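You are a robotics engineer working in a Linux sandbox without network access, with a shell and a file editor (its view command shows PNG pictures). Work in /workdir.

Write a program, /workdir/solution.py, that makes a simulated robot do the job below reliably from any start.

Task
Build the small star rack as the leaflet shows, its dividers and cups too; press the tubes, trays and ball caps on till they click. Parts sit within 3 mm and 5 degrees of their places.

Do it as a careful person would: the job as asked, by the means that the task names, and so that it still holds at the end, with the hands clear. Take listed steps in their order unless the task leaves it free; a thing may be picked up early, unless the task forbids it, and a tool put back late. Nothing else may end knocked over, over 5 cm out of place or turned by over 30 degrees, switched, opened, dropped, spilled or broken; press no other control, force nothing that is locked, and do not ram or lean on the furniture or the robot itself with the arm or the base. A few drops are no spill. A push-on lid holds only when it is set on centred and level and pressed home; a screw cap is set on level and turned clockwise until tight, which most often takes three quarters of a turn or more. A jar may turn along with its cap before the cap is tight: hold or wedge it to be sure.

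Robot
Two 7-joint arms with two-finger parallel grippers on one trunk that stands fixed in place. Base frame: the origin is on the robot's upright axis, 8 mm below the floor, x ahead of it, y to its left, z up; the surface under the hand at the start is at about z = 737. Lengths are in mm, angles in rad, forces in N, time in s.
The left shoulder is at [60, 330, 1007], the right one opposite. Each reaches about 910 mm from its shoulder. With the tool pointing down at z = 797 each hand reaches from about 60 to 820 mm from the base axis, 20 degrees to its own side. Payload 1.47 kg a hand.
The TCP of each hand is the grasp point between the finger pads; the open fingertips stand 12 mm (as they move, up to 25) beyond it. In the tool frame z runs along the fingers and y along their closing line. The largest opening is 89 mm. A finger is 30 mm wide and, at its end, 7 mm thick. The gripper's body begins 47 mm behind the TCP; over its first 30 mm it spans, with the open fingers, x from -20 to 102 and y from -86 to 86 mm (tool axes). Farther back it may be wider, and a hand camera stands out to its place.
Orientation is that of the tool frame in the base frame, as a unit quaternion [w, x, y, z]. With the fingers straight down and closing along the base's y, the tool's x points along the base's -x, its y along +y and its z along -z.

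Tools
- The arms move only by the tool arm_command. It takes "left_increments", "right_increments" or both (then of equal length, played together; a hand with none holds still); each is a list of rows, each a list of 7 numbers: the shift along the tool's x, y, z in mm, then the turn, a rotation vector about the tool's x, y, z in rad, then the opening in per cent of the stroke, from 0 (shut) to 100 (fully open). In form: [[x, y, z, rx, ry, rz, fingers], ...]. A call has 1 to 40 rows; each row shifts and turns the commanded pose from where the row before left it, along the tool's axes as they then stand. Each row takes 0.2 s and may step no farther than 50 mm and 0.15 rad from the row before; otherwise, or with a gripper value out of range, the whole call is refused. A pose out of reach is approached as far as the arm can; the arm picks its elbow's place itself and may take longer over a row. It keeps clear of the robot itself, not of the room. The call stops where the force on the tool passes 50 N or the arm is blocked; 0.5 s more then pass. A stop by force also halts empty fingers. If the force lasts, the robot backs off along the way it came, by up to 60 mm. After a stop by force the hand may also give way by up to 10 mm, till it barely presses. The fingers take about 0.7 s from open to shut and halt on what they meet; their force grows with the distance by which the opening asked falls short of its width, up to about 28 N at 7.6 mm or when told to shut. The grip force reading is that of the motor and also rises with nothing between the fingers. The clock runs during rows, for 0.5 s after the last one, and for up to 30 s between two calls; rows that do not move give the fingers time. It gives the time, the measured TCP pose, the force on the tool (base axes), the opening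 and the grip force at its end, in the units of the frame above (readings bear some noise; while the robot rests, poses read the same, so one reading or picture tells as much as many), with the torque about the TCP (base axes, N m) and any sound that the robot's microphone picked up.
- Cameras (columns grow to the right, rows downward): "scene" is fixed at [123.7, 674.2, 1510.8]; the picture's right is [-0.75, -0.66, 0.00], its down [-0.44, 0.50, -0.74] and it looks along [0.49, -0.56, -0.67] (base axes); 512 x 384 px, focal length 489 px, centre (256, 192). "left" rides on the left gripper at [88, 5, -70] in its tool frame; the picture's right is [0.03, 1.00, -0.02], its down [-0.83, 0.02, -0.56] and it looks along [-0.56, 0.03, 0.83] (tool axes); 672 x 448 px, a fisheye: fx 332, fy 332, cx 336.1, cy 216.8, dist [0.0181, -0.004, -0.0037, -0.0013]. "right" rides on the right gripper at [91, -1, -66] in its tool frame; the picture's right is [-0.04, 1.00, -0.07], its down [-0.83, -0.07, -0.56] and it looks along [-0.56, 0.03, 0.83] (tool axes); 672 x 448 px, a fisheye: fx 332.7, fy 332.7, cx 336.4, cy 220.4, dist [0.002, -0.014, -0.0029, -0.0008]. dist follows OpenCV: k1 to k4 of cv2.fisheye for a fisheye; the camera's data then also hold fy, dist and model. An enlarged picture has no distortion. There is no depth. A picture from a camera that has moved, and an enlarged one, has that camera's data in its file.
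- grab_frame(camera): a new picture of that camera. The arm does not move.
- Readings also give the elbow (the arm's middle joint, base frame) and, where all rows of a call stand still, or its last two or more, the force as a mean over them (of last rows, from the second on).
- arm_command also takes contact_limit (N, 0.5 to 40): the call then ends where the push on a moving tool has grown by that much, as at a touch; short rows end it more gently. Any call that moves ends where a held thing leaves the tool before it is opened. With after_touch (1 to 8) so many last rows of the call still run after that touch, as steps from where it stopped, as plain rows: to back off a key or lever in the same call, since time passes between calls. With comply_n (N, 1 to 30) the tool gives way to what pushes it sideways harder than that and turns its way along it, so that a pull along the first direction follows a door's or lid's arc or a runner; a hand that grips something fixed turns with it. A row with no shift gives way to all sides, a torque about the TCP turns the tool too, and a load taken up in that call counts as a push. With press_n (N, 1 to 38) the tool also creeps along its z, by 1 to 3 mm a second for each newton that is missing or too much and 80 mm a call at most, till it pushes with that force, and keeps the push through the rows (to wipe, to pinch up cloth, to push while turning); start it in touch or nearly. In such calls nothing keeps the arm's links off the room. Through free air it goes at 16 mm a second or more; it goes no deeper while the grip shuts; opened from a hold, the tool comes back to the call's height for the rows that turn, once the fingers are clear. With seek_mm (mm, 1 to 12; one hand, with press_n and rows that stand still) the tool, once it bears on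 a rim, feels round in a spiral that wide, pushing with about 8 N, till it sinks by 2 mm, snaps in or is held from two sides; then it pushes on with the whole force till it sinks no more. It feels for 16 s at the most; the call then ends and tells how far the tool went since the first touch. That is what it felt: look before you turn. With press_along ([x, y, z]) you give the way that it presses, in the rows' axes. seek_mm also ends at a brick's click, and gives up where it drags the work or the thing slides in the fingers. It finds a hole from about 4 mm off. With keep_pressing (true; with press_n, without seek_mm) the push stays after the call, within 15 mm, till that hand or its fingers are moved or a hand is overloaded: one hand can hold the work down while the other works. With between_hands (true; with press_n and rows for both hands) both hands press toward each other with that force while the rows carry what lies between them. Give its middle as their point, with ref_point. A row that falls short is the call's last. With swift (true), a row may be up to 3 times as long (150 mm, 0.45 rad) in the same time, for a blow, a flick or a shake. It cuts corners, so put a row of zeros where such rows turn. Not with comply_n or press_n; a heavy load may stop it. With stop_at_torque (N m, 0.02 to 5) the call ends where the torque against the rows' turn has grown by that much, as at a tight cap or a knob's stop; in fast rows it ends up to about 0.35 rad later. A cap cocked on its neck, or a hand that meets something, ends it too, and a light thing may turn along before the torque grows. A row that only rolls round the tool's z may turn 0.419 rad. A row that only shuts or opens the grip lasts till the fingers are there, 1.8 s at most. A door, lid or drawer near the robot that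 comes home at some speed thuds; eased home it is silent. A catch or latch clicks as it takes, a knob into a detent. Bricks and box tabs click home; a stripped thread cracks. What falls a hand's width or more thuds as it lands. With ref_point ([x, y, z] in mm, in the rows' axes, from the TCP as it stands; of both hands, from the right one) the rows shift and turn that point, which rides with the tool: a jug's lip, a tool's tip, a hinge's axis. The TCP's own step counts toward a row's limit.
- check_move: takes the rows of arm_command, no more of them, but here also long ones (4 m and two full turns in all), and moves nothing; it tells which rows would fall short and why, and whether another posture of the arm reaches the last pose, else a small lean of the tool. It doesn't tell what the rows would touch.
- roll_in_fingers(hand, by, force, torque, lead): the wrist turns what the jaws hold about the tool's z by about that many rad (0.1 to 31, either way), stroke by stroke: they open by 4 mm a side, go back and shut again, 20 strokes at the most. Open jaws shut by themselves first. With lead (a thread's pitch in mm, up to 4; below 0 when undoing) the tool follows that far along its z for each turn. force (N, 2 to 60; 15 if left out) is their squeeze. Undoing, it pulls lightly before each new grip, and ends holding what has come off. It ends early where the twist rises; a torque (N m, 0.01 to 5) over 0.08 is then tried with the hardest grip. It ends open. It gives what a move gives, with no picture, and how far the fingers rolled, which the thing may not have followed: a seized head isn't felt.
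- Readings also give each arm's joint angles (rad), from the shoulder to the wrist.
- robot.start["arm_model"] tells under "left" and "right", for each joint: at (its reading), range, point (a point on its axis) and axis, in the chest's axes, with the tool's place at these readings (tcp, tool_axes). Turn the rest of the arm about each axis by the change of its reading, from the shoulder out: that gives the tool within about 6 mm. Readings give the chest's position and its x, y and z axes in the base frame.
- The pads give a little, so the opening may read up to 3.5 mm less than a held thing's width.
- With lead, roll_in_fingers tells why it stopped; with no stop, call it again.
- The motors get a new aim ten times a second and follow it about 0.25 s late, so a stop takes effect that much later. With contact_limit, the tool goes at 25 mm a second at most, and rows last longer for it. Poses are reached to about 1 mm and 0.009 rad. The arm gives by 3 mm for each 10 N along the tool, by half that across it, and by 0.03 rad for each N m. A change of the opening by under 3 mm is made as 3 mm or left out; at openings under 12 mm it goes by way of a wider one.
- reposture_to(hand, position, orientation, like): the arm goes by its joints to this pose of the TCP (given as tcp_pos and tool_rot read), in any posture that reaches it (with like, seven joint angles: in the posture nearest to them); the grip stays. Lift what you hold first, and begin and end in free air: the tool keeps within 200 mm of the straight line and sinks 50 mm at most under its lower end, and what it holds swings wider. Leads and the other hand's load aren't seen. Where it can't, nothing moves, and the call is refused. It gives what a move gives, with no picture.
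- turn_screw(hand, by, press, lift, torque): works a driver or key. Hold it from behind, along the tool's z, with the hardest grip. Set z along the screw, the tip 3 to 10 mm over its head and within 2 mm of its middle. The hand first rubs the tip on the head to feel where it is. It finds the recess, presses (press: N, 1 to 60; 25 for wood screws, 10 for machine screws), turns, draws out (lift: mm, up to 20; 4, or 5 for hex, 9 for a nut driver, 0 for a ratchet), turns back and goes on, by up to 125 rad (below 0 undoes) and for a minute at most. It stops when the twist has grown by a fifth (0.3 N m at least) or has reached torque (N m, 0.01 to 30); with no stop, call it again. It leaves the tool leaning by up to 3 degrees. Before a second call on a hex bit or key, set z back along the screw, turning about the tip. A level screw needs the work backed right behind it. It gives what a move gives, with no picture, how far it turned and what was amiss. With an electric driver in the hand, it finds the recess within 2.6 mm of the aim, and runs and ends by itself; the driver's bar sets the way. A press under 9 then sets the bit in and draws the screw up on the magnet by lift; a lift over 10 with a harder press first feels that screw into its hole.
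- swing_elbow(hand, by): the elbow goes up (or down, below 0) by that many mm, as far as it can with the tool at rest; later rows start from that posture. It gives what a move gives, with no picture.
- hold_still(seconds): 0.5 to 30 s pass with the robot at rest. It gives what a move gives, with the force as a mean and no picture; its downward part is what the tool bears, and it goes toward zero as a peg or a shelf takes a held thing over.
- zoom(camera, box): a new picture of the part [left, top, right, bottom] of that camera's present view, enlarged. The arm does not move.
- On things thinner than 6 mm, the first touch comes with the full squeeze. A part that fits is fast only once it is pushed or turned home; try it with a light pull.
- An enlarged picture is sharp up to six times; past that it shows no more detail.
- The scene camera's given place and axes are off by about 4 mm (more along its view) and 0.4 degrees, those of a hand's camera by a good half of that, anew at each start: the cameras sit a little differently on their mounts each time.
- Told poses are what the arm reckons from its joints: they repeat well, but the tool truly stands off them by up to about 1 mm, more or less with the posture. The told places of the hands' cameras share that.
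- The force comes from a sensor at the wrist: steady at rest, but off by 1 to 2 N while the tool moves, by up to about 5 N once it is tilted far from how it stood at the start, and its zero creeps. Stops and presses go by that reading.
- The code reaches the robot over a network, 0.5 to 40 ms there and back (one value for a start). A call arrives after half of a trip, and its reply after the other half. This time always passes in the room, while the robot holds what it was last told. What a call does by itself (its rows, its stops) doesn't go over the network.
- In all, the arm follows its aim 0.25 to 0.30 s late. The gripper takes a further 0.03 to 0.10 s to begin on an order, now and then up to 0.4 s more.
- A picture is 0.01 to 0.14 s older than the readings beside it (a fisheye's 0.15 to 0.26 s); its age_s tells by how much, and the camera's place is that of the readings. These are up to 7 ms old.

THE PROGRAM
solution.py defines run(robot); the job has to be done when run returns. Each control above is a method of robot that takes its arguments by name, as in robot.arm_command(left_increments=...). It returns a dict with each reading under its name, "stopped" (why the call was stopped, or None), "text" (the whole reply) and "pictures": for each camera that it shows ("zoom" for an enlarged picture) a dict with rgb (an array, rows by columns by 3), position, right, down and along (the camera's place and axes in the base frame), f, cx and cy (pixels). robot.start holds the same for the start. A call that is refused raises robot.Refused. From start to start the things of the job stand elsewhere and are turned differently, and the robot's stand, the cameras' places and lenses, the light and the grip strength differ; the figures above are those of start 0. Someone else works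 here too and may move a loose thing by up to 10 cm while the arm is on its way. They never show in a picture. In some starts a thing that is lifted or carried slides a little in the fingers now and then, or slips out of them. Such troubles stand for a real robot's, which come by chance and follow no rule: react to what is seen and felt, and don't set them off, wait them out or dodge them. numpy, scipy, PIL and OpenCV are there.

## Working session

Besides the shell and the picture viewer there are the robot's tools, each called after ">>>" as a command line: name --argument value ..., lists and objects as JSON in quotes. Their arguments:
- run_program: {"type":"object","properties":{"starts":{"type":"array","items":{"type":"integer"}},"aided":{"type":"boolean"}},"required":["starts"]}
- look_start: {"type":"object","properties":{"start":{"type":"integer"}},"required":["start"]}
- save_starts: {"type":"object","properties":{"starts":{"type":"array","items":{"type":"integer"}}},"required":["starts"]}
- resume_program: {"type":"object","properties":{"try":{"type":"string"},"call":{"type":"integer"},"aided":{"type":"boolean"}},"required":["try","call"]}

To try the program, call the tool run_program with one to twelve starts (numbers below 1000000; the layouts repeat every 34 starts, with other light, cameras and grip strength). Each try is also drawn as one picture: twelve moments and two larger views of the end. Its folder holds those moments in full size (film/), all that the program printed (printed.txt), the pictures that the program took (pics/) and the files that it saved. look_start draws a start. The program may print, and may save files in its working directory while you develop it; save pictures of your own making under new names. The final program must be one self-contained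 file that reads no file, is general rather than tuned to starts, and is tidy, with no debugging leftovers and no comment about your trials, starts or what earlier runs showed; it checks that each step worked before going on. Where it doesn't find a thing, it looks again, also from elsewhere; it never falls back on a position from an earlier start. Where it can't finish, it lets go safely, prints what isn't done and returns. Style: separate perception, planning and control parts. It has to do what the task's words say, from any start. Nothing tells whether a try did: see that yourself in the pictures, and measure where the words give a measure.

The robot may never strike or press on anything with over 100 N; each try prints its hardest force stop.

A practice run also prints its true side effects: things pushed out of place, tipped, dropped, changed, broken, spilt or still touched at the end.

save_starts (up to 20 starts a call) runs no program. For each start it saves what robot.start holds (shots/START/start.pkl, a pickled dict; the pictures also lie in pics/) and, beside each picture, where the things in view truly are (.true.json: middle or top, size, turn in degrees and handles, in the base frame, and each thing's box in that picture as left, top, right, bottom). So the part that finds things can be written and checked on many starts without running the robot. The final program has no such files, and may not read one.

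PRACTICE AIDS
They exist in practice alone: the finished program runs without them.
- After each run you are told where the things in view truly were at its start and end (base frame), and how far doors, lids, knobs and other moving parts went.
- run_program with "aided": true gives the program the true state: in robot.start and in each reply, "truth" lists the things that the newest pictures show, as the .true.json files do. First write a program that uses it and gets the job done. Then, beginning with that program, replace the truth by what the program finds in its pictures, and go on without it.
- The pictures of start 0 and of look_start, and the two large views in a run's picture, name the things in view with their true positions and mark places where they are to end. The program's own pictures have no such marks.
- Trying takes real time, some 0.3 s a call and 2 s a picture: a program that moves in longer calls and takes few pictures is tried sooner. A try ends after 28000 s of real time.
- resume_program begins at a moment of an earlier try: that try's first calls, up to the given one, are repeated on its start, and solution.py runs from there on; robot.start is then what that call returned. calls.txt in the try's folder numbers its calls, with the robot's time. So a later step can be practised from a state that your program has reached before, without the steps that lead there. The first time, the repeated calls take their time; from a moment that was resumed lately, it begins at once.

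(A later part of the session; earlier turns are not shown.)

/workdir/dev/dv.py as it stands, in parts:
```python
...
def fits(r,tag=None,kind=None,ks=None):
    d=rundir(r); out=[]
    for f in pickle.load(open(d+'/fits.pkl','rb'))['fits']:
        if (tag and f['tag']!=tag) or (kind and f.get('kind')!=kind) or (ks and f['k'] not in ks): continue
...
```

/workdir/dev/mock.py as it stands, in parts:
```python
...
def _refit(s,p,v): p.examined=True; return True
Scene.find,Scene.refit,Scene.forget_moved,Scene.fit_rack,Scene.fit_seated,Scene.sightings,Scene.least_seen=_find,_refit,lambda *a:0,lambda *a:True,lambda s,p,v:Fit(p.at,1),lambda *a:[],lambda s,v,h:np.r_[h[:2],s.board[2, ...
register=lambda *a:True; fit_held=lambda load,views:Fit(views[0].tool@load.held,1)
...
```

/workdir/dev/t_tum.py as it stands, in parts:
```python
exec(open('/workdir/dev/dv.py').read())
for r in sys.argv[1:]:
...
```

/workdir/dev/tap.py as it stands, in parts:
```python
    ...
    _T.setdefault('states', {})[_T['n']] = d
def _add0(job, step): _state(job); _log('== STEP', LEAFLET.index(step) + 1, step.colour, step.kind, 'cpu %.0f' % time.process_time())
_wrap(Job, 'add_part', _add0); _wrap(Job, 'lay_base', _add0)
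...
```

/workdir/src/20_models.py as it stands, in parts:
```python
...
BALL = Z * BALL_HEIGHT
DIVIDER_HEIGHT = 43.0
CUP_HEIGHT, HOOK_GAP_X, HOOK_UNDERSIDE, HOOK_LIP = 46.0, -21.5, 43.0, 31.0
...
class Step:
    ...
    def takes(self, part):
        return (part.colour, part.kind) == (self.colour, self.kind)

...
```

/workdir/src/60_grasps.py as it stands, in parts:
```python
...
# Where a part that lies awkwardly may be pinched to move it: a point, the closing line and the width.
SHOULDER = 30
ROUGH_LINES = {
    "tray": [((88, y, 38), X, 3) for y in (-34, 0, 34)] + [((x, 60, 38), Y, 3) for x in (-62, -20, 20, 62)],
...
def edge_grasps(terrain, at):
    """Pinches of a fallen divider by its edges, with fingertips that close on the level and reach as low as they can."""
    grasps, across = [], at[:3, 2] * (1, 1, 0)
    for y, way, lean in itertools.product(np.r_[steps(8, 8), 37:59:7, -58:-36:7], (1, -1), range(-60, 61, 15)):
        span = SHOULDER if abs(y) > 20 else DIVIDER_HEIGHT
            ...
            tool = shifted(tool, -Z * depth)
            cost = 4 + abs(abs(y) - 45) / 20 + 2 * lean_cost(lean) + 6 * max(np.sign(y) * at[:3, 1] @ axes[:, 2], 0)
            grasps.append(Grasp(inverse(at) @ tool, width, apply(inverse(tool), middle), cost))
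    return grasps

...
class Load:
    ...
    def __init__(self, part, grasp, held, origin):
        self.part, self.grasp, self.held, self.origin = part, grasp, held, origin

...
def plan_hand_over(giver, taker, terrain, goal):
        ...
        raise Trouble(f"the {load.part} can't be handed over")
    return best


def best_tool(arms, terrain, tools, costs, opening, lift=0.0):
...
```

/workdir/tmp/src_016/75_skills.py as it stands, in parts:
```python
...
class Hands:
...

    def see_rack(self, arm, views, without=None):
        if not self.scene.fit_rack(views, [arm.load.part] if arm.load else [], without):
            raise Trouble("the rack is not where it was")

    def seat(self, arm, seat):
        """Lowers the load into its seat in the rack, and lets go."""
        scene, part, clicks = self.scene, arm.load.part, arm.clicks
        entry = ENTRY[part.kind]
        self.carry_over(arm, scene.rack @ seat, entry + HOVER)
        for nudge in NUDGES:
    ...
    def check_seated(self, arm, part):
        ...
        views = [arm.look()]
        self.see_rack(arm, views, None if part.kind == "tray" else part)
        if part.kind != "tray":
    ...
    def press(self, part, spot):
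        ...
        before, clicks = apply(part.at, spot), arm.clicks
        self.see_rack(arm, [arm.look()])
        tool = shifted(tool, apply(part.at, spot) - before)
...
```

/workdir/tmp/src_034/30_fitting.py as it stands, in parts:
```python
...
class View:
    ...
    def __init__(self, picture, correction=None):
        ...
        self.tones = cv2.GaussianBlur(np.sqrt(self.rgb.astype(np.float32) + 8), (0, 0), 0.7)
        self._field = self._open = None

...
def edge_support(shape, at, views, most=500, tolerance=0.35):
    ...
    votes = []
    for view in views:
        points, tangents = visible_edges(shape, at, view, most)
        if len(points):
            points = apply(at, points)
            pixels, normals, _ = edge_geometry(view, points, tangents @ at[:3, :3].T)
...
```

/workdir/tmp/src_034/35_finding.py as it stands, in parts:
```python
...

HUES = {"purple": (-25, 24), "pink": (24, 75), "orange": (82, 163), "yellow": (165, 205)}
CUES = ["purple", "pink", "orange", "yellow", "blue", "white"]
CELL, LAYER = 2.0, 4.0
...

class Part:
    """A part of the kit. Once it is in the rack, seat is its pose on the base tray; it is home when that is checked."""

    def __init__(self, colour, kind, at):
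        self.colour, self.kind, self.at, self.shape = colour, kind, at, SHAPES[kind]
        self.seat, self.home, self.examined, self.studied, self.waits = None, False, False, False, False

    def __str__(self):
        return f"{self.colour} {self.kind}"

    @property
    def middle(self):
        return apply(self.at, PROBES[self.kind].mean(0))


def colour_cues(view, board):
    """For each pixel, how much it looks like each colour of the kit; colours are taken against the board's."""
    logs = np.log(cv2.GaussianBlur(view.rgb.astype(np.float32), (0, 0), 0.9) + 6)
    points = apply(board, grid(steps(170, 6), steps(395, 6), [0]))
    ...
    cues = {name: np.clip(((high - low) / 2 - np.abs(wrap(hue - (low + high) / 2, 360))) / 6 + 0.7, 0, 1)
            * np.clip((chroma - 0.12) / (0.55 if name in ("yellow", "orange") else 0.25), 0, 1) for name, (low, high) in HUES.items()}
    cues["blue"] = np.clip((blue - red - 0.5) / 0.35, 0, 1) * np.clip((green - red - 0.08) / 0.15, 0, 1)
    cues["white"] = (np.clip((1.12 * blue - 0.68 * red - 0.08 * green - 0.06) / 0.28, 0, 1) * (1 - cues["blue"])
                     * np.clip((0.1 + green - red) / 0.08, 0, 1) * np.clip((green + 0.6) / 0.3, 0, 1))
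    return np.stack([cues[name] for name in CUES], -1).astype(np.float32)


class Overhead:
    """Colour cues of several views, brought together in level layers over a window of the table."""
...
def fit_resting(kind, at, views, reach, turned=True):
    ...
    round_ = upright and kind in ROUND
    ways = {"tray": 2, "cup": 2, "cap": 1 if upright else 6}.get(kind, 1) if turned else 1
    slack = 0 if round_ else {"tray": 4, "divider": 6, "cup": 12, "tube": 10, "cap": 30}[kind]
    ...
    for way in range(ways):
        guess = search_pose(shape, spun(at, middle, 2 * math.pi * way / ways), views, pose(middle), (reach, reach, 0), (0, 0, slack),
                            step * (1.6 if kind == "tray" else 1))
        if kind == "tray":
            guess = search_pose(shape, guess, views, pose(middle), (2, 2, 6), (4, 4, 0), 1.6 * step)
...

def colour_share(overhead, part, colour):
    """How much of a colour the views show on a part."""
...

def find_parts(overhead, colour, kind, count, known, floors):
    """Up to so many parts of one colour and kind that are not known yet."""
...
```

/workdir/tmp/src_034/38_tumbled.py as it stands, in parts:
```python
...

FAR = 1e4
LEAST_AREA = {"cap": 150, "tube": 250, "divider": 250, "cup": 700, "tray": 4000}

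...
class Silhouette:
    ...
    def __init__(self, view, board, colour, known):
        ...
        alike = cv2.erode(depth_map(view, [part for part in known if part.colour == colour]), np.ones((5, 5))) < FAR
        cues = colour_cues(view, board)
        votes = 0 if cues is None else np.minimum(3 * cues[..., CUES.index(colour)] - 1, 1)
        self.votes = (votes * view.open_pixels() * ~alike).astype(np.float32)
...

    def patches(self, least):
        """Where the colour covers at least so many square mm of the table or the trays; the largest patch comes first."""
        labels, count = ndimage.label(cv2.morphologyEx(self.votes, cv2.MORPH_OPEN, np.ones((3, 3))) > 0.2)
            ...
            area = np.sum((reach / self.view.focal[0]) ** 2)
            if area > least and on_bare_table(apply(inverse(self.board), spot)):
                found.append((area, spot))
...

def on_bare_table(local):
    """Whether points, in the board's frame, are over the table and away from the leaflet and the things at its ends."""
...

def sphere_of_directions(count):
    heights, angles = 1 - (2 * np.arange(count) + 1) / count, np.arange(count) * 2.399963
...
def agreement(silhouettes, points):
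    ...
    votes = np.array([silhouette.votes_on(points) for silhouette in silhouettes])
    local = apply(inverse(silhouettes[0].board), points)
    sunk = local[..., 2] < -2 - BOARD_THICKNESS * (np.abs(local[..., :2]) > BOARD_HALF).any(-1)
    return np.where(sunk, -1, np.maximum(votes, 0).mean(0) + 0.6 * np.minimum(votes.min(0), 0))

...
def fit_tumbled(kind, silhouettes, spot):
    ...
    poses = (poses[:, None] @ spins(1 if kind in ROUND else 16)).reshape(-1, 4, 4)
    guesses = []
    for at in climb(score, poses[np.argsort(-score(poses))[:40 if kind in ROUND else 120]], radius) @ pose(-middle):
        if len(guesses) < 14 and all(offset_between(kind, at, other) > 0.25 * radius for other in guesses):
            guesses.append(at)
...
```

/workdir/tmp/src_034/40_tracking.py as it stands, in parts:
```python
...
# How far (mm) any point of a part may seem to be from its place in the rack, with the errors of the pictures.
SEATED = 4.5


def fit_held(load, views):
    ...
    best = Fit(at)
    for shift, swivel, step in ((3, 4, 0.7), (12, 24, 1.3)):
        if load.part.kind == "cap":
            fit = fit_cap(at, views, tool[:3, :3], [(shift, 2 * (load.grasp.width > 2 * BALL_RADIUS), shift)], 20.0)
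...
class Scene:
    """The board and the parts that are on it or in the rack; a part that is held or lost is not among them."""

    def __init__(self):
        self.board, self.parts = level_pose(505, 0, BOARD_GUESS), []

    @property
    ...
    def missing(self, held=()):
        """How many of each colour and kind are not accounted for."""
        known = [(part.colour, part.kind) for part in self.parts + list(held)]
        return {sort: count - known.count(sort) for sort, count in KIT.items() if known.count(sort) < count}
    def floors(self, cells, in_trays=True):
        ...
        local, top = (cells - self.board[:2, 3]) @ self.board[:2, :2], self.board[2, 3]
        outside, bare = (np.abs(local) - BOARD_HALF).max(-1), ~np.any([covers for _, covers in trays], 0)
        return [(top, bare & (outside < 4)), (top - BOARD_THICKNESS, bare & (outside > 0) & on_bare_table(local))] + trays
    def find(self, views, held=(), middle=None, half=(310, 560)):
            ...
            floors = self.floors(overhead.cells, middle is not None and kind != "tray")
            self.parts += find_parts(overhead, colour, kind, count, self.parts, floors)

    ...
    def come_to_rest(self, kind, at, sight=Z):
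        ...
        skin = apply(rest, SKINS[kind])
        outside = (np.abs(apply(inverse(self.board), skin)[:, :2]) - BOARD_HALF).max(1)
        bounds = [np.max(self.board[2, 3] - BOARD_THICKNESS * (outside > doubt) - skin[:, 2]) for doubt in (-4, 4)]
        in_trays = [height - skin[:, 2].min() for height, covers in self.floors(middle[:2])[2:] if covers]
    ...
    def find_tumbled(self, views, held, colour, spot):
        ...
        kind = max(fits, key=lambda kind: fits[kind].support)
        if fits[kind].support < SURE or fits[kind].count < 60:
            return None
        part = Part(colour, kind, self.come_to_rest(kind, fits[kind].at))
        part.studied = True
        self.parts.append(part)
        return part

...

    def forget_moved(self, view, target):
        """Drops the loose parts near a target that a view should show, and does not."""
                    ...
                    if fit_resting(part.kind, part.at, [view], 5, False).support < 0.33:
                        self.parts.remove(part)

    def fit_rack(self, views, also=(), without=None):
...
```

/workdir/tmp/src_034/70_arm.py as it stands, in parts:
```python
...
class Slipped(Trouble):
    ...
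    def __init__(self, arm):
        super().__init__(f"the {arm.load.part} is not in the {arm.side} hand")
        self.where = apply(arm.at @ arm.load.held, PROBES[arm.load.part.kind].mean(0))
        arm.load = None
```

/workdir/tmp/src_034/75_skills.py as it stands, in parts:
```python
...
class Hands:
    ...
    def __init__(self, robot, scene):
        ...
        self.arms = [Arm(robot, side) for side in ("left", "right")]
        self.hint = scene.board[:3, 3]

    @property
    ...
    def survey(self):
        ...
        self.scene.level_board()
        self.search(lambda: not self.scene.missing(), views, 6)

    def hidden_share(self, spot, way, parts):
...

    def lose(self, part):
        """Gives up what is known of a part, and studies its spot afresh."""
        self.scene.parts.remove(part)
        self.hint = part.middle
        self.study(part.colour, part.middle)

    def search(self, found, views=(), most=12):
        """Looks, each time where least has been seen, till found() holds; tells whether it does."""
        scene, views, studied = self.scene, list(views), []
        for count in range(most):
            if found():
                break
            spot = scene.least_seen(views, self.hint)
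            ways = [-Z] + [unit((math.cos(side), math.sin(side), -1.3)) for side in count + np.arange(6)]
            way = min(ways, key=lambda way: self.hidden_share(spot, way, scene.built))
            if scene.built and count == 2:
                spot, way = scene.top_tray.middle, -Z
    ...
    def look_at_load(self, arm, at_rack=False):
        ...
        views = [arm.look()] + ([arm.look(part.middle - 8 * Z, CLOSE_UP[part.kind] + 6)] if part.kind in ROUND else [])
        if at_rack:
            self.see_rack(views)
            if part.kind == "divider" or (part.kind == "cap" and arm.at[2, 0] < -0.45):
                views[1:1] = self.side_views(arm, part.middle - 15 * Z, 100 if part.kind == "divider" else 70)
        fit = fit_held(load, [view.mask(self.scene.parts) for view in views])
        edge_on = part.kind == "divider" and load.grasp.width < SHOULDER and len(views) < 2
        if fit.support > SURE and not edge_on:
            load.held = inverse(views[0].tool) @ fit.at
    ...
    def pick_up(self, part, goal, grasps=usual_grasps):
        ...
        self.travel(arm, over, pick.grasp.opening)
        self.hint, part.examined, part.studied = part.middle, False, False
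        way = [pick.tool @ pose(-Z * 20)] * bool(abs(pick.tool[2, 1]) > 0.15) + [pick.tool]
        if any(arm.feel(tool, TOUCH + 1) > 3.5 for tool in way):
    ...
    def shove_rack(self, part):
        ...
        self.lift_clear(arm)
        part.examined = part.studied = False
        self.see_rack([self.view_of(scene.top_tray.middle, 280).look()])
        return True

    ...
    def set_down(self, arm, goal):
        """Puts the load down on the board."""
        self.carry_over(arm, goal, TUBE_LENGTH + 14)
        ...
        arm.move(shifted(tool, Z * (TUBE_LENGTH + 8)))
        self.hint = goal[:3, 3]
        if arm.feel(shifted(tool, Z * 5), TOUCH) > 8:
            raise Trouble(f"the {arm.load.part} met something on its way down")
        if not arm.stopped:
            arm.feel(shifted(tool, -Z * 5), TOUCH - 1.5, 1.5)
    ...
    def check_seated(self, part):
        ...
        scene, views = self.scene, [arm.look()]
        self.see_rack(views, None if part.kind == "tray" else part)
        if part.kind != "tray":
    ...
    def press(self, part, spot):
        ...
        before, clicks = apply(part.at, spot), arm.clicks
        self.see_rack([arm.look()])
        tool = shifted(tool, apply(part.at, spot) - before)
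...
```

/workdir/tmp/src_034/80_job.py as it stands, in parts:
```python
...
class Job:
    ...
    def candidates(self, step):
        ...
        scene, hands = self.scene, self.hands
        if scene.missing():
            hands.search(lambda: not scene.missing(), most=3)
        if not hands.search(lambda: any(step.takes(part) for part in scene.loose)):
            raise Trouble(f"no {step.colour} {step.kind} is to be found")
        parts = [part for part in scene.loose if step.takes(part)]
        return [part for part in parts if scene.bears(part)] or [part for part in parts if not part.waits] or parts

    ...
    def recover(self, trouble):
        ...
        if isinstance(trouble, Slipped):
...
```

>>> resume_program --try "034_start79" --call 759

```text
start 79: the program ran to its end; ended at 1383 s after 225 calls; force stops 0; side effects: none; picture: runs/037_start79/film.png
truly, at the start (base frame, mm): pink star tray middle [593.0, -36.0, 759.0], turned 70.0 degrees; purple divider middle [439.0, -18.0, 750.0], turned 169.0 degrees; purple divider middle [381.0, -15.0, 750.0], turned -175.0 degrees; purple divider middle [446.0, -145.0, 750.0], turned 178.0 degrees; purple divider middle [381.0, -160.0, 750.0], turned -179.0 degrees; purple hanging cup middle [420.0, 251.0, 752.0], turned 5.0 degrees; purple hanging cup middle [406.0, -399.0, 752.0], turned -135.0 degrees; yellow star tray middle [611.0, 202.0, 759.0], turned 87.0 degrees; orange star tray middle [661.0, -347.0, 759.0], turned 37.0 degrees; white tube middle [497.0, -401.0, 764.0], turned 95.0 degrees; white tube middle [511.0, 168.0, 764.0], turned 74.0 degrees; white tube middle [516.0, 214.0, 764.0], turned 166.0 degrees; white tube middle [474.0, 265.0, 764.0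], turned -131.0 degrees; blue tube middle [478.0, -241.0, 764.0], turned -49.0 degrees; blue tube middle [465.0, -300.0, 764.0], turned -148.0 degrees; blue tube middle [466.0, -350.0, 764.0], turned -148.0 degrees
truly, at the end (base frame, mm): pink star tray middle [549.0, -52.0, 759.0], turned 89.0 degrees; purple divider middle [550.0, -12.0, 766.0], turned 89.0 degrees; purple divider middle [568.0, -328.0, 730.0], turned 62.0 degrees; purple divider middle [548.0, -92.0, 766.0], turned -91.0 degrees; purple divider middle [548.0, -52.0, 873.0], turned -91.0 degrees; purple hanging cup middle [424.0, 251.0, 752.0], turned 5.0 degrees; purple hanging cup middle [410.0, -399.0, 752.0], turned -135.0 degrees; yellow star tray middle [549.0, -52.0, 865.0], turned 89.0 degrees; orange star tray middle [549.0, -52.0, 971.0], turned 89.0 degrees; white tube middle [607.0, -141.0, 812.0], turned 124.0 degrees; white tube middle [487.0, -139.0, 812.0], turned 45.0 degrees; white tube middle [610.0, 35.0, 812.0], turned 151.0 degrees; white tube middle [490.0, 37.0, 812.0], turned -161.0 degrees; blue tube middle [490.0, 37.0, 918.0], turned -18.0 degrees; blue tube middle [487.0, -139.0, 918.0], turned -133.0 degrees; blue tube middle [607.0, -141.0, 918.0], turned -132.0 degrees
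Steps not done: 8 (purple divider), 9 (w
wall 432 sim 1383 cpu 11 calls 225
```

```bash
cd /workdir && grep "EXP" runs/037_start79/log.txt | sed 's/.*EXP//' | sort -k1,1n -s; grep -c "limit at" runs/037_start79/log.txt
```

```text
 -30 lean 29 slant -0.000 z0 5.2 f0 2.1 f1 3.7 29.9 29.9 29.9
 -30 lean 29 slant 0.001 z0 5.2 f0 1.8 f1 3.9 29.9 29.9 29.9
 -30 lean 30 slant -0.000 z0 5.3 f0 1.9 f1 3.8 42.8 42.8 42.8
 -15 lean 14 slant 0.001 z0 3.8 f0 2.0 f1 3.5 29.9 29.9 29.9
 -15 lean 15 slant -0.000 z0 3.8 f0 1.2 f1 3.6 29.9 29.9 29.9
 -15 lean 14 slant -0.001 z0 4.0 f0 1.6 f1 3.6 42.8 42.8 42.8
 trouble none -60
 trouble none -45
 trouble none -60
 trouble none -45
 trouble none 30
 trouble none 60
 trouble none -60
 15 lean 14 slant -0.002 z0 3.8 f0 2.1 f1 3.4 29.9 29.9 29.9
 15 lean 14 slant 0.001 z0 3.8 f0 1.9 f1 3.6 29.9 29.9 29.9
 15 lean 14 slant 0.000 z0 3.7 f0 1.3 f1 3.8 42.8 42.8 42.8
 30 lean 29 slant -0.001 z0 5.1 f0 1.8 f1 3.6 29.9 29.9 29.9
 30 lean 29 slant -0.000 z0 5.0 f0 1.7 f1 3.9 29.9 29.9 29.9
 45 lean 45 slant -0.000 z0 4.3 f0 1.8 f1 4.0 29.9 29.9 29.9
 45 lean 44 slant -0.001 z0 4.4 f0 2.0 f1 3.8 29.9 29.9 29.9
 45 lean 44 slant -0.000 z0 5.0 f0 1.9 f1 4.3 42.8 42.8 42.8
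 60 lean 59 slant -0.000 z0 1.8 f0 2.4 f1 3.3 22.1 22.1 21.8
 60 lean 59 slant -0.003 z0 1.8 f0 1.9 f1 3.6 22.1 22.1 21.8
0
```

```bash
cd /workdir; cat > tmp/e1.py <<'E'
import sys,re; sys.path.insert(0,'dev'); from ed import *
# colours
sub(35,'HUES = {"purple": (-25, 24), "pink": (24, 75), "orange": (82, 163), "yellow": (165, 205)}\n','HUES = {"purple": (-25, 24), "pink": (24, 75), "orange": (72, 180), "yellow": (140, 210)}\n')
sub(35,'''np.clip((chroma - 0.12) / (0.55 if name in ("yellow", "orange") else 0.25), 0, 1) for name, (low, high) in HUES.items()}
''','''np.clip((chroma - 0.12) / (0.4 if name in ("yellow", "orange") else 0.25), 0, 1) for name, (low, high) in HUES.items()}
    reddish = np.clip((red - green - 0.17) / 0.12, 0, 1)
    cues["orange"], cues["yellow"] = cues["orange"] * reddish, cues["yellow"] * (1 - reddish)
''')
put(35,'Part','''class Part:
    """A part of the kit. Once it is in the rack, seat is its pose on the base tray; it is home when that is checked.

    A loose one is doubtful till it has been seen well, examined once seen from close by, and studied if from all sides."""

    def __init__(self, colour, kind, at):
        self.colour, self.kind, self.sort, self.at, self.shape = colour, kind, (colour, kind), at, SHAPES[kind]
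        self.seat, self.home = None, False
        self.doubtful = self.examined = self.studied = self.waits = False

    def __str__(self):
        return f"{self.colour} {self.kind}"

    @property
    def middle(self):
        return apply(self.at, PROBES[self.kind].mean(0))
''')
# move depth_map, Silhouette, on_bare_table to 35
t=open('src/38_tumbled.py').read()
a,b=t.index('FAR = 1e4'),t.index('def sphere_of_directions')
block=t[a:b]; open('src/38_tumbled.py','w').write(t[:a]+t[b:])
sub(35,'class Overhead:',block+'class Overhead:')
sub(35,'''        cues = colour_cues(view, board)
        votes = 0 if''','''        cues = colour_cues(view, board)
        votes = 0 if''')
sub(35,'''    logs = np.log(cv2.GaussianBlur(view.rgb''','''    if view.cues is not None:
        return view.cues
    logs = np.log(cv2.GaussianBlur(view.rgb''')
sub(35,'''    return np.stack([cues[name] for name in CUES], -1).astype(np.float32)
''','''    view.cues = np.stack([cues[name] for name in CUES], -1).astype(np.float32)
    return view.cues
''')
sub(30,'self._field = self._open = None','self.cues = self._field = self._open = None')
sub(35,'''    def patches(self, least):
        """Where the colour covers at least so many square mm of the table or the trays; the largest patch comes first."""''','''    def tally(self, part):
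        """The votes within a part's outline, and those of a band round it."""
        depth = depth_map(self.view, [part])
        away = cv2.distanceTransform((depth == FAR).astype(np.uint8), cv2.DIST_L2, 3)
        within = (cv2.dilate(away, np.ones((3, 3))) == 0) & (depth < self.depth + 4)
        band = (away > 1.5) & (away < 3 + 4 * self.view.scale(part.middle))
        return [self.votes[pixels & (self.votes != 0)] for pixels in (within, band)]

    def patches(self, least):
        """Where the colour covers at least so many square mm of the table or the trays, and not far more; the largest first."""''')
sub(35,'if area > least and on_bare','if least < area < 40 * least and on_bare')
sub(35,'''def on_bare_table(local):''','''def contrast(silhouettes, part):
    """How well a part's colour fills its outline and ends there; at most 1, and below 0 where it is a mere patch of colour."""
    within, band = (np.concatenate(votes) for votes in zip(*[silhouette.tally(part) for silhouette in silhouettes]))
    return np.sum(within + 1) / (2 * len(within) + 40) - 2.5 * np.sum(np.maximum(band, 0)) / (len(band) + 1)


def off_board(board, points):
    """How far points are outside the board's outline; below 0 inside."""
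    return (np.abs((points[..., :2] - board[:2, 3]) @ board[:2, :2]) - BOARD_HALF).max(-1)


def on_bare_table(local):''')
put(35,'colour_share','')
put(35,'find_parts','''def find_parts(overhead, colour, kind, count, known, floors, mirages=()):
    """Up to so many parts of one colour and kind that are not known yet, nor where a mirage of that colour was."""
    views, rated = [view.mask(known) for view, _ in overhead.cues], []
    silhouette = functools.lru_cache(lambda view: Silhouette(view, overhead.board, colour, known))
    for score, at in overhead.propose(colour, kind, floors, 2 * count + 3 + len(mirages)):
        part = Part(colour, kind, at)
        near = best_views(views, part.middle)
        if not near or clashes(part, known) or (kind == "tray" and any(merit > 1.3 for merit, _ in rated)):
            continue
        fit = fit_resting(kind, at, near, 6)
        part.at = fit.at
        if fit.support > 0.38 and fit.count > 40 and all(other.colour != colour or length(other.middle - part.middle) > 25 for other in mirages):
            clarity, outside = contrast(map(silhouette, near), part), off_board(overhead.board, part.middle) * (kind != "tray")
            usual = tilt_of(fit.at) < 0.3 or kind == "cap"
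            merit = fit.support + 0.4 * score + 0.5 * clarity + 0.15 * usual - 0.2 * (len(near) < 2) - 0.2 * np.clip(outside / 60, 0, 1)
            part.doubtful = merit < 1.2 or outside > 22 or len(near) < 2 or not usual
            if clarity > LEAST_CONTRAST:
                rated.append((merit, part))
    found = []
    for _, part in sorted(rated, key=lambda pair: -pair[0]):
        if len(found) < count and not clashes(part, known + found):
            found.append(part)
    return found
''')
sub(35,'FAR = 1e4\n','FAR, LEAST_CONTRAST = 1e4, -9\n')
sub(35,'''        guess = search_pose(shape, spun(at, middle, 2 * math.pi * way / ways), views, pose(middle), (reach, reach, 0), (0, 0, slack),
                            step * (1.6 if kind == "tray" else 1))
''','''        guess = at @ spins(2)[way] if kind == "tray" else spun(at, middle, 2 * math.pi * way / ways)
        guess = search_pose(shape, guess, views, pose(middle), (reach, reach, 0), (0, 0, slack), step * (1.6 if kind == "tray" else 1))
''')
sub(35,'''.get(kind, 1) if turned else 1''','''.get(kind, 1) if turned or kind == "tray" else 1''')
E
python tmp/e1.py && cat > dev/t_phantom.py <<'E'
exec(open('/workdir/dev/dv.py').read())
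# every logged find is replayed with one more of each small sort wanted; extra finds are phantoms
src=open('/workdir/src/35_finding.py').read(); src=src[src.index('def find_parts'):]
src=src.replace("            if clarity > ","            part.info=(score,fit.support,clarity,merit,outside,len(near),fit.count,part.doubtful)\n            if clarity > ")
exec(src)
for s in KIT: KIT[s]+=1
rows=[]
for r in sys.argv[1:]:
    d=rundir(r); F=[f for f in pickle.load(open(d+'/fits.pkl','rb'))['fits'] if f['tag']=='find']
    F=[f for k,f in enumerate(F) if f['new'] or k%4==1][:8]
    for f in F:
        views=[mkview(d,m) for m in f['views']]; sc=Scene(); sc.board=f['board']
        for c,k,at,seat in f['parts']: p=Part(c,k,at); p.seat=seat; sc.parts.append(p)
        n=len(sc.parts)
        for s in KIT: KIT[s]-=1
        t=time.process_time(); sc.find(views,(),*f['args'])
        if f['k']==1 and (sc.missing() or r==sys.argv[1]): print(r,'missing',sc.missing(),'cpu %.0f'%(time.process_time()-t))
        for s in KIT: KIT[s]+=1
        sc.find(views,(),*f['args'])
        for p in sc.parts[n:]:
            old=any(q[:2]==p.sort and length(Part(*q).middle-p.middle)<15 for q in f['new'])
            rows.append((r,f['k'],str(p),old,p.middle,tilt_of(p.at)/DEG,p.info,apply(inverse(sc.board),p.middle)))
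    pickle.dump(rows,open('/workdir/tmp/ph_%s.pkl'%sys.argv[1].replace(':','_'),'wb'))
E
cat > dev/t_ph2.py <<'E'
import pickle,glob,numpy as np
rows=[r for f in glob.glob('/workdir/tmp/ph_*.pkl') for r in pickle.load(open(f,'rb'))]
np.set_printoptions(precision=2,suppress=True,linewidth=170)
for name in sorted({r[2] for r in rows}):
    for first in (True,False):
        a=np.array([r[6] for r in rows if r[2]==name and r[3] and (r[1]==1)==first])
        if len(a): print(name,'survey' if first else 'later',len(a),'clarity',np.percentile(a[:,2],[0,5,50]),'merit',np.percentile(a[:,3],[0,5,50]),'doubtful',int(a[:,7].sum()))
ex=[r for r in rows if not r[3]]
print(len(ex),[(t,sum(r[6][2]>t for r in ex)) for t in (0,.1,.15,.2,.3,.4)])
for r in sorted(ex,key=lambda r:(r[6][7],-r[6][3]))[:14]: print('%-6s f%-3d %-14s t%-3d sc%.2f s%.2f cl%.2f m%.2f out%4d n%d c%-4d d%d'%(r[0],r[1],r[2],r[5],*r[6]),r[7].round().astype(int))
E
rm -f tmp/ph_*; (OMP_NUM_THREADS=1 timeout 570 python dev/t_phantom.py 34:79 34:68 34:70 34:72 34:74 34:75 34:76 34:77 34:78 34:87 & OMP_NUM_THREADS=1 timeout 570 python dev/t_phantom.py 31:1 31:3 31:7 31:12 31:15 31:16 31:17 31:18 31:19 31:39; wait); python dev/t_ph2.py
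```

```text
31:1 missing {} cpu 19
34:79 missing {} cpu 20
blue tube survey 80 clarity [0.3  0.51 0.66] merit [1.11 1.34 1.53] doubtful 2
orange tray survey 20 clarity [0.81 0.83 0.94] merit [1.46 1.51 1.66] doubtful 0
orange tray later 2 clarity [0.89 0.9  0.91] merit [1.4  1.41 1.52] doubtful 2
pink tray survey 20 clarity [0.88 0.94 0.99] merit [1.55 1.58 1.69] doubtful 0
pink tray later 1 clarity [1. 1. 1.] merit [1.7 1.7 1.7] doubtful 1
purple cup survey 51 clarity [-0.01  0.    0.92] merit [0.58 0.71 1.53] doubtful 11
purple cup later 7 clarity [0.   0.   0.99] merit [0.91 0.92 1.49] doubtful 7
purple divider survey 80 clarity [0.36 0.5  0.79] merit [1.15 1.35 1.64] doubtful 1
purple divider later 3 clarity [0.83 0.84 0.9 ] merit [1.28 1.29 1.36] doubtful 3
white cap survey 80 clarity [0.23 0.57 0.77] merit [1.02 1.28 1.58] doubtful 5
white cap later 8 clarity [-0.36 -0.09  0.76] merit [0.53 0.7  1.43] doubtful 8
white tube survey 80 clarity [0.01 0.27 0.43] merit [1.01 1.14 1.32] doubtful 10
white tube later 2 clarity [0.93 0.93 0.93] merit [1.61 1.61 1.61] doubtful 2
yellow tray survey 19 clarity [0.24 0.75 0.92] merit [1.29 1.48 1.64] doubtful 0
193 [(0, np.int64(121)), (0.1, np.int64(75)), (0.15, np.int64(64)), (0.2, np.int64(54)), (0.3, np.int64(32)), (0.4, np.int64(22))]
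34:79  f30  white cap      t83  sc0.93 s0.78 cl0.77 m1.69 out-100 n2 c141  d0 [-75 257  10]
34:79  f41  white cap      t82  sc0.88 s0.66 cl0.73 m1.53 out -97 n2 c142  d0 [-78 256  10]
34:79  f7   yellow tray    t0   sc0.52 s0.85 cl0.61 m1.51 out   0 n4 c2000 d0 [ 70 277  36]
34:79  f2   yellow tray    t0   sc0.45 s0.82 cl0.57 m1.44 out   0 n4 c2000 d0 [ 70 277  36]
34:79  f20  yellow tray    t0   sc0.40 s0.89 cl0.43 m1.41 out   0 n2 c1000 d0 [ 69 277  36]
34:79  f1   yellow tray    t0   sc0.36 s0.85 cl0.47 m1.38 out   0 n4 c2000 d0 [ 70 277  36]
34:79  f20  white cap      t82  sc0.95 s0.75 cl0.53 m1.34 out -98 n1 c46   d1 [-77 255  10]
34:79  f30  yellow tray    t0   sc0.58 s0.84 cl0.58 m1.32 out   0 n1 c500  d1 [ 70 278  36]
34:72  f112 blue tube      t0   sc0.84 s0.98 cl-0.00 m1.26 out-151 n1 c65   d1 [ 24 -29 179]
34:79  f11  yellow tray    t0   sc0.37 s0.64 cl0.53 m1.20 out   0 n2 c982  d1 [ 69 277  36]
31:7   f47  white cap      t82  sc0.64 s0.73 cl0.69 m1.14 out  41 n1 c75   d1 [-217   92    2]
31:15  f102 white cap      t82  sc0.81 s0.79 cl0.46 m1.13 out  50 n1 c107  d1 [-215  451    2]
34:78  f123 white tube     t0   sc0.56 s0.94 cl0.00 m1.11 out-151 n1 c79   d1 [-23  64  56]
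34:75  f16  white cap      t83  sc0.75 s0.71 cl0.52 m1.11 out  30 n1 c42   d1 [-205  -34    2]
```

```bash
cd /workdir && python - <<'E'
import pickle,glob,numpy as np
rows=[r for f in glob.glob('/workdir/tmp/ph_*.pkl') for r in pickle.load(open(f,'rb'))]
for r in rows:
    if r[3] and r[6][2]<0.3 and 'cup' not in r[2]: print('%-6s f%-3d %-14s t%-3d sc%.2f s%.2f cl%.2f m%.2f out%4d n%d c%-4d d%d'%(r[0],r[1],r[2],r[5],*r[6]),r[7].round().astype(int))
ex=[r for r in rows if not r[3] and r[0]!='34:79']
for m in (.7,.8,.9): print(m,sum(r[6][3]>m and r[6][2]>(0.15 if r[6][5]<3 or r[6][4]>0 else -0.1) and abs(r[6][2])>.01 for r in ex),len(ex))
E
cat > tmp/e2.py <<'E'
import sys,re; sys.path.insert(0,'dev'); from ed import *
sub(35,'FAR, LEAST_CONTRAST = 1e4, -9\n','FAR = 1e4\n')
sub(35,'np.sum(within + 1) / (2 * len(within) + 40)','(np.sum(within + 1) - 20) / (2 * len(within) + 20)')
sub(35,'if clarity > LEAST_CONTRAST:','if merit > 0.8 and clarity > (-0.1 if len(near) > 2 and outside <= 0 else 0.15):')
sub(35,'part.doubtful = merit < 1.2 or','part.doubtful = merit < 1.15 or')
# tracking
sub(40,'''        self.board, self.parts = level_pose(505, 0, BOARD_GUESS), []
''','''        self.board, self.parts, self.mirages = level_pose(505, 0, BOARD_GUESS), [], []
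        self.odds = {sort: np.ones(len(SEARCH_SPOTS)) for sort in KIT}
''')
sub(40,'''a part that is held or lost is not among them."""''','''a part that is held or lost is not among them.

    odds tells, for each sort, how likely a lost one is at each search spot; mirages are what only seemed to be parts."""''')
sub(40,'SEATED = 4.5\n','SEATED = 4.5\nSEARCH_SPOTS = grid(steps(220, 20), steps(500, 20), [12])\n')
sub(40,'known = [(part.colour, part.kind) for part in','known = [part.sort for part in')
sub(40,'''        outside, bare = (np.abs(local) - BOARD_HALF).max(-1), ~np.any''','''        outside, bare = off_board(self.board, cells), ~np.any''')
sub(40,'count, self.parts, floors)','count, self.parts, floors, self.mirages)')
put(40,'least_seen','''    def expect(self, part, place):
        """Notes near what place to look for a part that goes missing."""
        self.odds[part.sort] = np.exp(-length((apply(self.board, SEARCH_SPOTS) - place)[:, :2]) / 130)

    def forget(self, part):
        """Takes a part off the list, as it is not where it seemed to be."""
        self.parts.remove(part)
        if off_board(self.board, part.middle) > 15:
            self.mirages.append(part)
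        if not part.doubtful:
            self.expect(part, part.middle)

    def rule_out(self, view, target):
        """Lowers the odds where a view shows the table, and a little round what it was meant to show."""
        spots = apply(self.board, SEARCH_SPOTS)
        seen = trust(view, spots, view.project(spots)) * ~view.mask(self.parts).blockers.hides(spots, view.eye)
        for odds in self.odds.values():
            odds /= 1 + 4 * seen + 0.7 * (length((spots - target)[:, :2]) < 90)

    def likeliest_spot(self, sorts):
        """Where to look next for lost parts of some sorts."""
        spots, odds = apply(self.board, SEARCH_SPOTS), sum(self.odds[sort] for sort in sorts)
        for part in self.parts:
            odds[part.shape.distance(apply(inverse(part.at), spots)) < 8] = 0
        return spots[ndimage.uniform_filter(odds.reshape(23, -1), 5, mode="constant").argmax()]
''')
sub(40,'''        outside = (np.abs(apply(inverse(self.board), skin)[:, :2]) - BOARD_HALF).max(1)
''','''        outside = off_board(self.board, skin)
''')
sub(40,'''        if fits[kind].support < SURE or fits[kind].count < 60:
            return None
        part = Part(colour, kind, self.come_to_rest(kind, fits[kind].at))
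''','''        part = Part(colour, kind, self.come_to_rest(kind, fits[kind].at))
        if fits[kind].support < SURE or fits[kind].count < 60 or contrast(silhouettes, part) < 0:
            return None
''')
sub(40,'''                        self.parts.remove(part)
''','''                        self.forget(part)
''')
sub(40,'''    def forget_moved(''','''    def stands_out(self, part, view):
        return contrast([Silhouette(view, self.board, part.colour, self.others(part))], part) > 0.05

    def forget_moved(''')
sub(40,'''    for shift, swivel, step in ((3, 4, 0.7), (12, 24, 1.3)):
''','''    for shift, swivel, step in ((3, 4, 0.7), (12, 24, 1.3)):
''')
sub(40,'''            break
    return best
''','''            break
    if load.part.kind == "divider":
        flipped = edge_support(shape, best.at @ pose(Z * SHOULDER, turn(X * math.pi)), views)
        best = flipped if flipped.support > best.support + 0.06 else best
    return best
''')
sub(60,'SHOULDER = 30\n','')
sub(20,'DIVIDER_HEIGHT = ','SHOULDER, DIVIDER_HEIGHT = 30, ')
sub(38,'''    local = apply(inverse(silhouettes[0].board), points)
    sunk = local[..., 2] < -2 - BOARD_THICKNESS * (np.abs(local[..., :2]) > BOARD_HALF).any(-1)
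''','''    board = silhouettes[0].board
    sunk = points[..., 2] < board[2, 3] - 2 - BOARD_THICKNESS * (off_board(board, points) > 0)
''')
sub(38,'''    guesses = []
    for at in climb''','''    rests = [shifted(spins(24) @ pose(axes=rest[:3, :3]), centre) for rest, _ in RESTS[kind]]
    guesses = [climb(score, rest[np.argsort(-score(rest))[:4]], radius)[0] @ pose(-middle) for rest in rests]
    for at in climb''')
sub(38,'''len(guesses) < 14 and''','''len(guesses) < 16 and''')
# edge grasps
sub(60,'''            cost = 4 + abs(abs(y) - 45) / 20 + 2 * lean_cost(lean) + 6 * max(np.sign(y) * at[:3, 1] @ axes[:, 2], 0)
''','''            cost = 4 + abs(abs(y) - 45) / 20 + 2 * lean_cost(lean) + 6 * max(np.sign(y) * at[:3, 1] @ axes[:, 2], 0)
            cost += 10 * (lean % 60 == 0) * (depth < 3)
''')
sub(60,'''with fingertips that close on the level and reach as low as they can."""''','''with fingertips that close on the level and reach as low as they can.

    Only the corners of the pads get low enough for a sure hold on one that lies flat."""''')
# arm
sub(70,'''        self.where = apply(arm.at''','''        self.part, self.where = arm.load.part, apply(arm.at''')
# skills
sub(75,'        self.hint = scene.board[:3, 3]\n','        self.searches = 0\n')
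sub(75,'''        self.search(lambda: not self.scene.missing(), views, 6)
''','''        for view in views:
            self.scene.rule_out(view, view.eye)
        self.search(self.scene.missing, 6)
''')
put(75,'lose','''    def lose(self, part):
        """Gives up what is known of a part, and studies its spot afresh."""
        self.scene.forget(part)
        self.study(part.colour, part.middle)

    def clear_doubts(self):
        """Looks from close by at the parts that have not been seen well."""
        for part in self.scene.loose:
            if part.doubtful and part in self.scene.parts:
                try:
                    arm = self.view_of(part.middle, 300 if part.kind == "tray" else 210)
                except Trouble:
                    self.scene.forget(part)
                    raise
                self.inspect(arm, part)
''')
put(75,'search','''    def search(self, lacking, most=12):
        """Looks for the sorts that lacking() names, each time where they are likeliest, till it names none."""
        scene, views, studied = self.scene, [], []
        self.clear_doubts()
        while lacking() and len(views) < most:
            spot, self.searches = scene.likeliest_spot(lacking()), self.searches + 1
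            ways = [-Z] + [unit((math.cos(side), math.sin(side), -1.3)) for side in self.searches + np.arange(6)]
            way = min(ways, key=lambda way: self.hidden_share(spot, way, scene.built))
            if scene.built and len(views) == 2:
                spot, way = scene.top_tray.middle, -Z
            try:
                views.append(self.view_of(spot, 330 if len(views) % 3 < 2 else 250, way).look())
            except Trouble:
                views.append(self.view_of((spot + scene.board[:3, 3]) / 2, 380, way).look())
            scene.rule_out(views[-1], spot)
            scene.find(views[-8:], self.loads, spot, (230, 280))
            self.clear_doubts()
            for colour, place in scene.sightings(views[-1], self.loads):
                wanted = any(colour == other for other, _ in lacking())
                if wanted and len(studied) < 5 and all(length(place - other) > 45 for other in studied):
                    studied.append(place)
                    self.study(colour, place)
''')
put(75,'examine','''    def inspect(self, arm, part):
        """Fits a loose part from close by, and tells whether it lies as it seemed to; its neighbours are checked too."""
        scene, wide = self.scene, arm.look()
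        scene.forget_moved(wide, part)
        close = wide if part.kind == "tray" else arm.look(part.middle, CLOSE_UP[part.kind] + 6)
        if scene.refit(part, close) and (not part.doubtful or scene.stands_out(part, wide)):
            part.doubtful = False
            if scene.missing(self.loads):
                scene.find([wide], self.loads, part.middle, (200, 200))
            return True
        scene.forget(part)
        for colour, place in scene.sightings(wide, self.loads):
            if colour == part.colour and length((place - part.middle)[:2]) < CLOSE_UP[part.kind] and self.study(colour, place):
                break
        return False

    def examine(self, arm, part):
        if not self.inspect(arm, part):
            raise Trouble(f"the {part} does not lie as it seemed to")
''')
sub(75,'''        if at_rack:
            self.see_rack(views)
            if part.kind == "divider" or (part.kind == "cap" and arm.at[2, 0] < -0.45):
                views[1:1] = self.side_views(arm, part.middle - 15 * Z, 100 if part.kind == "divider" else 70)
        fit = fit_held(load, [view.mask(self.scene.parts) for view in views])
''','''        if at_rack:
            self.see_rack(arm, views)
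        fit = fit_held(load, [view.mask(self.scene.parts) for view in views])
        if at_rack and (fit.support < SURE or part.kind == "divider" or (part.kind == "cap" and arm.at[2, 0] < -0.45)):
            views[1:1] = self.side_views(arm, part.middle - 15 * Z, 70 if part.kind in ROUND else 100)
            fit = fit_held(load, [view.mask(self.scene.parts) for view in views])
''')
sub(75,'''        self.hint, part.examined, part.studied = part.middle, False, False
''','''        part.examined = part.studied = False
''')
sub(75,'''        self.hint = goal[:3, 3]
        if arm.feel(shifted(tool, Z * 5), TOUCH) > 8:
            raise Trouble(f"the {arm.load.part} met something on its way down")
''','''        if arm.feel(shifted(tool, Z * 5), TOUCH) > 8 and not arm.load.balked:
            arm.load.balked = True
            raise arm.failure(tool, f"met something as it put the {arm.load.part} down")
''')
sub(75,'"""Puts the load down on the board."""','"""Puts the load down on the board; if it comes to rest early at a second spot too, it is let go there."""')
sub(60,'self.part, self.grasp, self.held, self.origin = part, grasp, held, origin','self.part, self.grasp, self.held, self.origin, self.balked = part, grasp, held, origin, False')
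put(75,'see_rack','''    def see_rack(self, arm, views, without=None):
        """Fits the rack in an arm's views; if neither they nor the resting arm's camera show it in its place, looks for it."""
        scene = self.scene
        if not scene.fit_rack(views, self.loads, without) and not self.side_views(arm, scene.top_tray.middle, 150):
            for way in (-Z, (0, 0.6, -1), (0, -0.6, -1)):
                if scene.find_rack(self.view_of(scene.top_tray.middle, 280, way).look()):
                    break
            raise RackMoved("the rack is not where it was")
''')
sub(75,'''        self.see_rack([self.view_of(scene.top_tray.middle, 280).look()])
''','''        arm = self.view_of(scene.top_tray.middle, 280)
        self.see_rack(arm, [arm.look()])
''')
sub(75,'self.see_rack(views, None if','self.see_rack(arm, views, None if')
sub(75,'self.see_rack([arm.look()])','self.see_rack(arm, [arm.look()])')
sub(80,'''        if scene.missing():
            hands.search(lambda: not scene.missing(), most=3)
        if not hands.search(lambda: any(step.takes(part) for part in scene.loose)):
            raise Trouble(f"no {step.colour} {step.kind} is to be found")
        parts = [part for part in scene.loose if step.takes(part)]
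''','''        hands.search(scene.missing, 3)
        hands.search(lambda: [] if any(map(step.takes, scene.loose)) else [(step.colour, step.kind)])
        parts = list(filter(step.takes, scene.loose))
        if not parts:
            raise Trouble(f"no {step.colour} {step.kind} is to be found")
''')
sub(80,'hands.hint = trouble.where','self.scene.expect(trouble.part, trouble.where)')
sub(20,'return (part.colour, part.kind) == (self.colour, self.kind)','return part.sort == (self.colour, self.kind)')
E
python tmp/e2.py; grep -n "hint" src/*.py dev/mock.py; grep -n "SHOULDER, DIV" src/20*; cat mock; cat dev/mock.py
```

```text
31:1   f1   blue tube      t0   sc0.71 s0.62 cl0.30 m1.20 out-118 n4 c888  d0 [-55 282  57]
31:1   f1   white tube     t0   sc0.50 s0.62 cl0.27 m1.11 out-115 n4 c887  d1 [-59 190  56]
31:3   f1   white tube     t0   sc0.55 s0.66 cl0.28 m1.17 out-110 n4 c849  d1 [-64 257  56]
31:12  f1   white cap      t0   sc0.56 s0.58 cl0.23 m1.02 out  14 n4 c388  d1 [-190 -174    5]
31:16  f1   white tube     t0   sc0.53 s0.65 cl0.01 m1.01 out -60 n3 c632  d1 [-64 340  55]
31:17  f1   white tube     t0   sc0.65 s0.66 cl0.22 m1.18 out -51 n4 c1029 d1 [ -62 -348   56]
31:19  f1   yellow tray    t0   sc0.51 s0.82 cl0.24 m1.29 out   0 n4 c1000 d0 [ 99 211  37]
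31:39  f1   white tube     t0   sc0.58 s0.68 cl0.28 m1.20 out -64 n4 c898  d0 [ -54 -336   56]
34:79  f19  white cap      t82  sc0.83 s0.63 cl-0.36 m0.53 out 155 n1 c84   d1 [330  54   2]
34:70  f1   white tube     t0   sc0.42 s0.79 cl0.26 m1.24 out -96 n4 c1027 d0 [-36 304  56]
34:72  f1   white tube     t0   sc0.51 s0.76 cl0.29 m1.26 out-114 n3 c771  d0 [ -59 -285   56]
34:75  f1   white cap      t82  sc0.74 s0.54 cl0.28 m1.10 out   8 n4 c423  d1 [-184 -101    2]
34:87  f1   white tube     t0   sc0.63 s0.73 cl0.27 m1.26 out-119 n4 c810  d0 [ -55 -267   55]
0.7 24 154
0.8 14 154
0.9 7 154
12:SHOULDER, DIVIDER_HEIGHT = 30, 43.0
#!/bin/bash
# mock [opts] : all saved layouts on two cores
cd /workdir; export OMP_NUM_THREADS=1 OPENBLAS_NUM_THREADS=1
python dev/mock.py "$@" 16:0 16:1 17:3 17:5 17:7 17:11 17:13 & python dev/mock.py "$@" 16:2 16:4 17:6 17:8 17:10 17:12 17:14 17:15; wait
"""offline logic/planner test: true poses instead of perception, IK instead of the robot. usage: mock.py [-d droprate] [-s seed] [-v] RUN:START..."""
exec(open('/workdir/dev/dv.py').read())
import traceback,builtins
A=sys.argv[1:]; opt=lambda k,d: (A.pop(A.index(k)+1),A.remove(k))[0] if k in A else d
RATE=float(opt('-d',0)); SEED=int(opt('-s',0)); V='-v' in A; A=[a for a in A if a!='-v']; W={}
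def out(s): W['out'].append(s); V and builtins.print(s)
def print(s): out('<%s>'%s.replace('Trying again: ','').replace('the ',''))
SPARE_TRIES=int(os.environ.get('SPARE',SPARE_TRIES))
class Rob:
    class Refused(Exception): pass
def _init(s,robot,side):
    m=W['S']['arms'][side=='right']; s.robot,s.side,s.chain,s.load,s.busy,s.clicks,s.failures=robot,side,Chain(W['S']['model'],side),None,False,0,[]
    s.mount,s.told_mount,s.asked,s.opening,s.stopped,s.force=m[0],m[1],STROKE,STROKE,None,np.zeros(3); s.at=s.aim=s.rest; s.joints=s.chain.solve(s.at[None])[0][0]
def _command(s,poses,**o):
    g=np.array([gap_between(a,b) for a,b in zip([s.aim]+poses,poses)]); assert g[:,0].max()<50 and g[:,1].max()<.15,g.max(0); assert 0<=s.asked<=STROKE
    W['t']+=.2*len(poses)+.5; s.at=s.aim=poses[-1]; s.joints=s.chain.solve(s.at[None])[0][0]; s.stopped=None
    if s.asked or not s.load: s.opening=s.asked
    if s.load and len(poses)>8 and not o and W['r'].random()<RATE: s.opening=0; s.at=s.aim=poses[W['r'].integers(len(poses))]; s.joints=s.chain.solve(s.at[None])[0][0]; p=s.load.part; e=Slipped(s); drop(p,e.where); raise e
    return True
def drop(p,where):
    sc=W['job'].scene; r=W['r']; t=Terrain(sc.board,sc.parts); rests=[x for x,_ in RESTS[p.kind]]+([pose(Z*45.5,turn(X*math.pi))] if p.kind=='cup' else [])
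    for k in range(3000):
        xy=where[:2]+r.normal(0,25+k/10,2); fl=[h for h,c in sc.floors(xy,p.kind!='tray') if c]
        if not fl: continue
        at=level_pose(*xy,max(fl),r.random()*7)@rests[r.integers(len(rests)>1,len(rests))]
        if p.kind=='divider' and .6<t.rise(apply(at,SKINS[p.kind]),1)<34:
            from scipy.optimize import linprog
            c=apply(at,(0,0,17)); q=apply(at,SKINS[p.kind]); q=q[q[:,2]<c[2]-1]; a,b,z=linprog([0,0,1],-np.c_[(q-c)[:,:2],np.ones(len(q))],-t.heights(q,1),bounds=[(-.7,.7)]*2+[(None,None)]).x
            at=pose((c[0],c[1],z+1.6),swing(Z,(-a,-b,1)))@shifted(at,-c); at=shifted(at,Z*t.rise(apply(at,SKINS[p.kind]),1))
            if np.hypot(a,b)>.69 or apply(at,(0,0,17))[2]>z+3.5: continue
        if t.rise(apply(at,HULLS[p.kind]),1)<.6 and on_bare_table(apply(inverse(sc.board),at[:3,3])): W['lost'].append(Part(p.colour,p.kind,at)); out('DROP%s'%apply(inverse(sc.rack if sc.built else sc.board),W['lost'][-1].middle).round().astype(int)); return
def _feel(s,goal,force,step=5.):
    if force==2.5: goal=shifted(goal,Z*4)
    s.command(s.line_to(goal,step),contact_limit=force); s.stopped='touch' if step==2. else None; return 1.*(step==2. or force==2.5)
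def _bear(s,*a): s.clicks+=1
class FV:
    def __init__(s,a): s.tool=a.at; s.eye=(a.at@a.mount)[:3,3]; s.hand=Shape()
    def mask(s,p): return s
def _can(s,poses): return s.chain.solve(np.array(poses))[1].max()<3
Arm.__init__,Arm.command,Arm.feel,Arm.bear_down,Arm.look,Arm.can_follow=_init,_command,_feel,_bear,lambda s,*a:FV(s),_can
def _find(s,*a): s.parts+=W['lost']; W['lost']=[]
def _refit(s,p,v): p.examined=True; return True
Scene.find,Scene.refit,Scene.forget_moved,Scene.fit_rack,Scene.fit_seated,Scene.sightings,Scene.least_seen=_find,_refit,lambda *a:0,lambda *a:True,lambda s,p,v:Fit(p.at,1),lambda *a:[],lambda s,v,h:np.r_[h[:2],s.board[2,3]+12]
register=lambda *a:True; fit_held=lambda load,views:Fit(views[0].tool@load.held,1)
_grip=Hands.grip
def _g(s,pick,part,origin):
    f=pick.grasp.fits; pick.grasp.fits=lambda o:True; _grip(s,pick,part,origin); pick.grasp.fits=f; pick.arm.opening=pick.grasp.width
    if pick.cost>9 or V: out('%s%s%.0f%s'%(part.kind[:3],pick.arm.side[0].upper(),pick.cost,'' if pick.grasp in GRASPS[part.kind] else 'w%d'%pick.grasp.width))
Hands.grip=_g
def _survey(s):
    s.scene.board=W['S']['board']; s.scene.parts+=[Part(*p[:3]) for p in W['S']['parts']]
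    for p in s.scene.parts: p.at=s.scene.come_to_rest(p.kind,p.at)
Hands.survey=_survey
_relay=Job.relay; Job.relay=lambda s,p,*a:(out('R'+p.kind[:3]),_relay(s,p,*a))[1]
Hands.study=lambda s,*a:None
_mr=Job.make_room
def _mroom(s,p):
    out('M')
    try: _mr(s,p)
    finally:
        if p not in s.scene.parts: W['lost'].append(p)
Job.make_room=_mroom
_dg=Hands.drag; Hands.drag=lambda s,*a:(out('G'),_dg(s,*a))[1]
_sh=Hands.shove_rack; Hands.shove_rack=lambda s,*a:(r:=_sh(s,*a),out('V' if r else 'v'))[0]
_ho=Hands.hand_over; Hands.hand_over=lambda s,*a:(out('H'),_ho(s,*a))[1]
def mock(r):
    W.update(S=list(pickle.load(open(rundir(r)+'/fits.pkl','rb'))['states'].values())[0],out=[],t=0,lost=[],r=np.random.default_rng([SEED,int(r.split(':')[1])])); t0=time.time()
    j0=Job.__init__; Job.__init__=lambda s,rb:(j0(s,rb),W.update(job=s))[0]
    try: run(Rob())
    except Exception: out(' | '.join(l.strip() for l in traceback.format_exc().splitlines()[-5:]))
    Job.__init__=j0; o=W['out']; o=[x for k,x in enumerate(o) if x not in o[max(k-2,0):k] or x[0]!='<']
    builtins.print(r,'%.0fs'%(time.time()-t0),' '.join(o).replace('<The rack is built.>','OK')[:int(os.environ.get('L',420))],flush=True)
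if __name__=='__main__':
    for r in A: mock(r)
```

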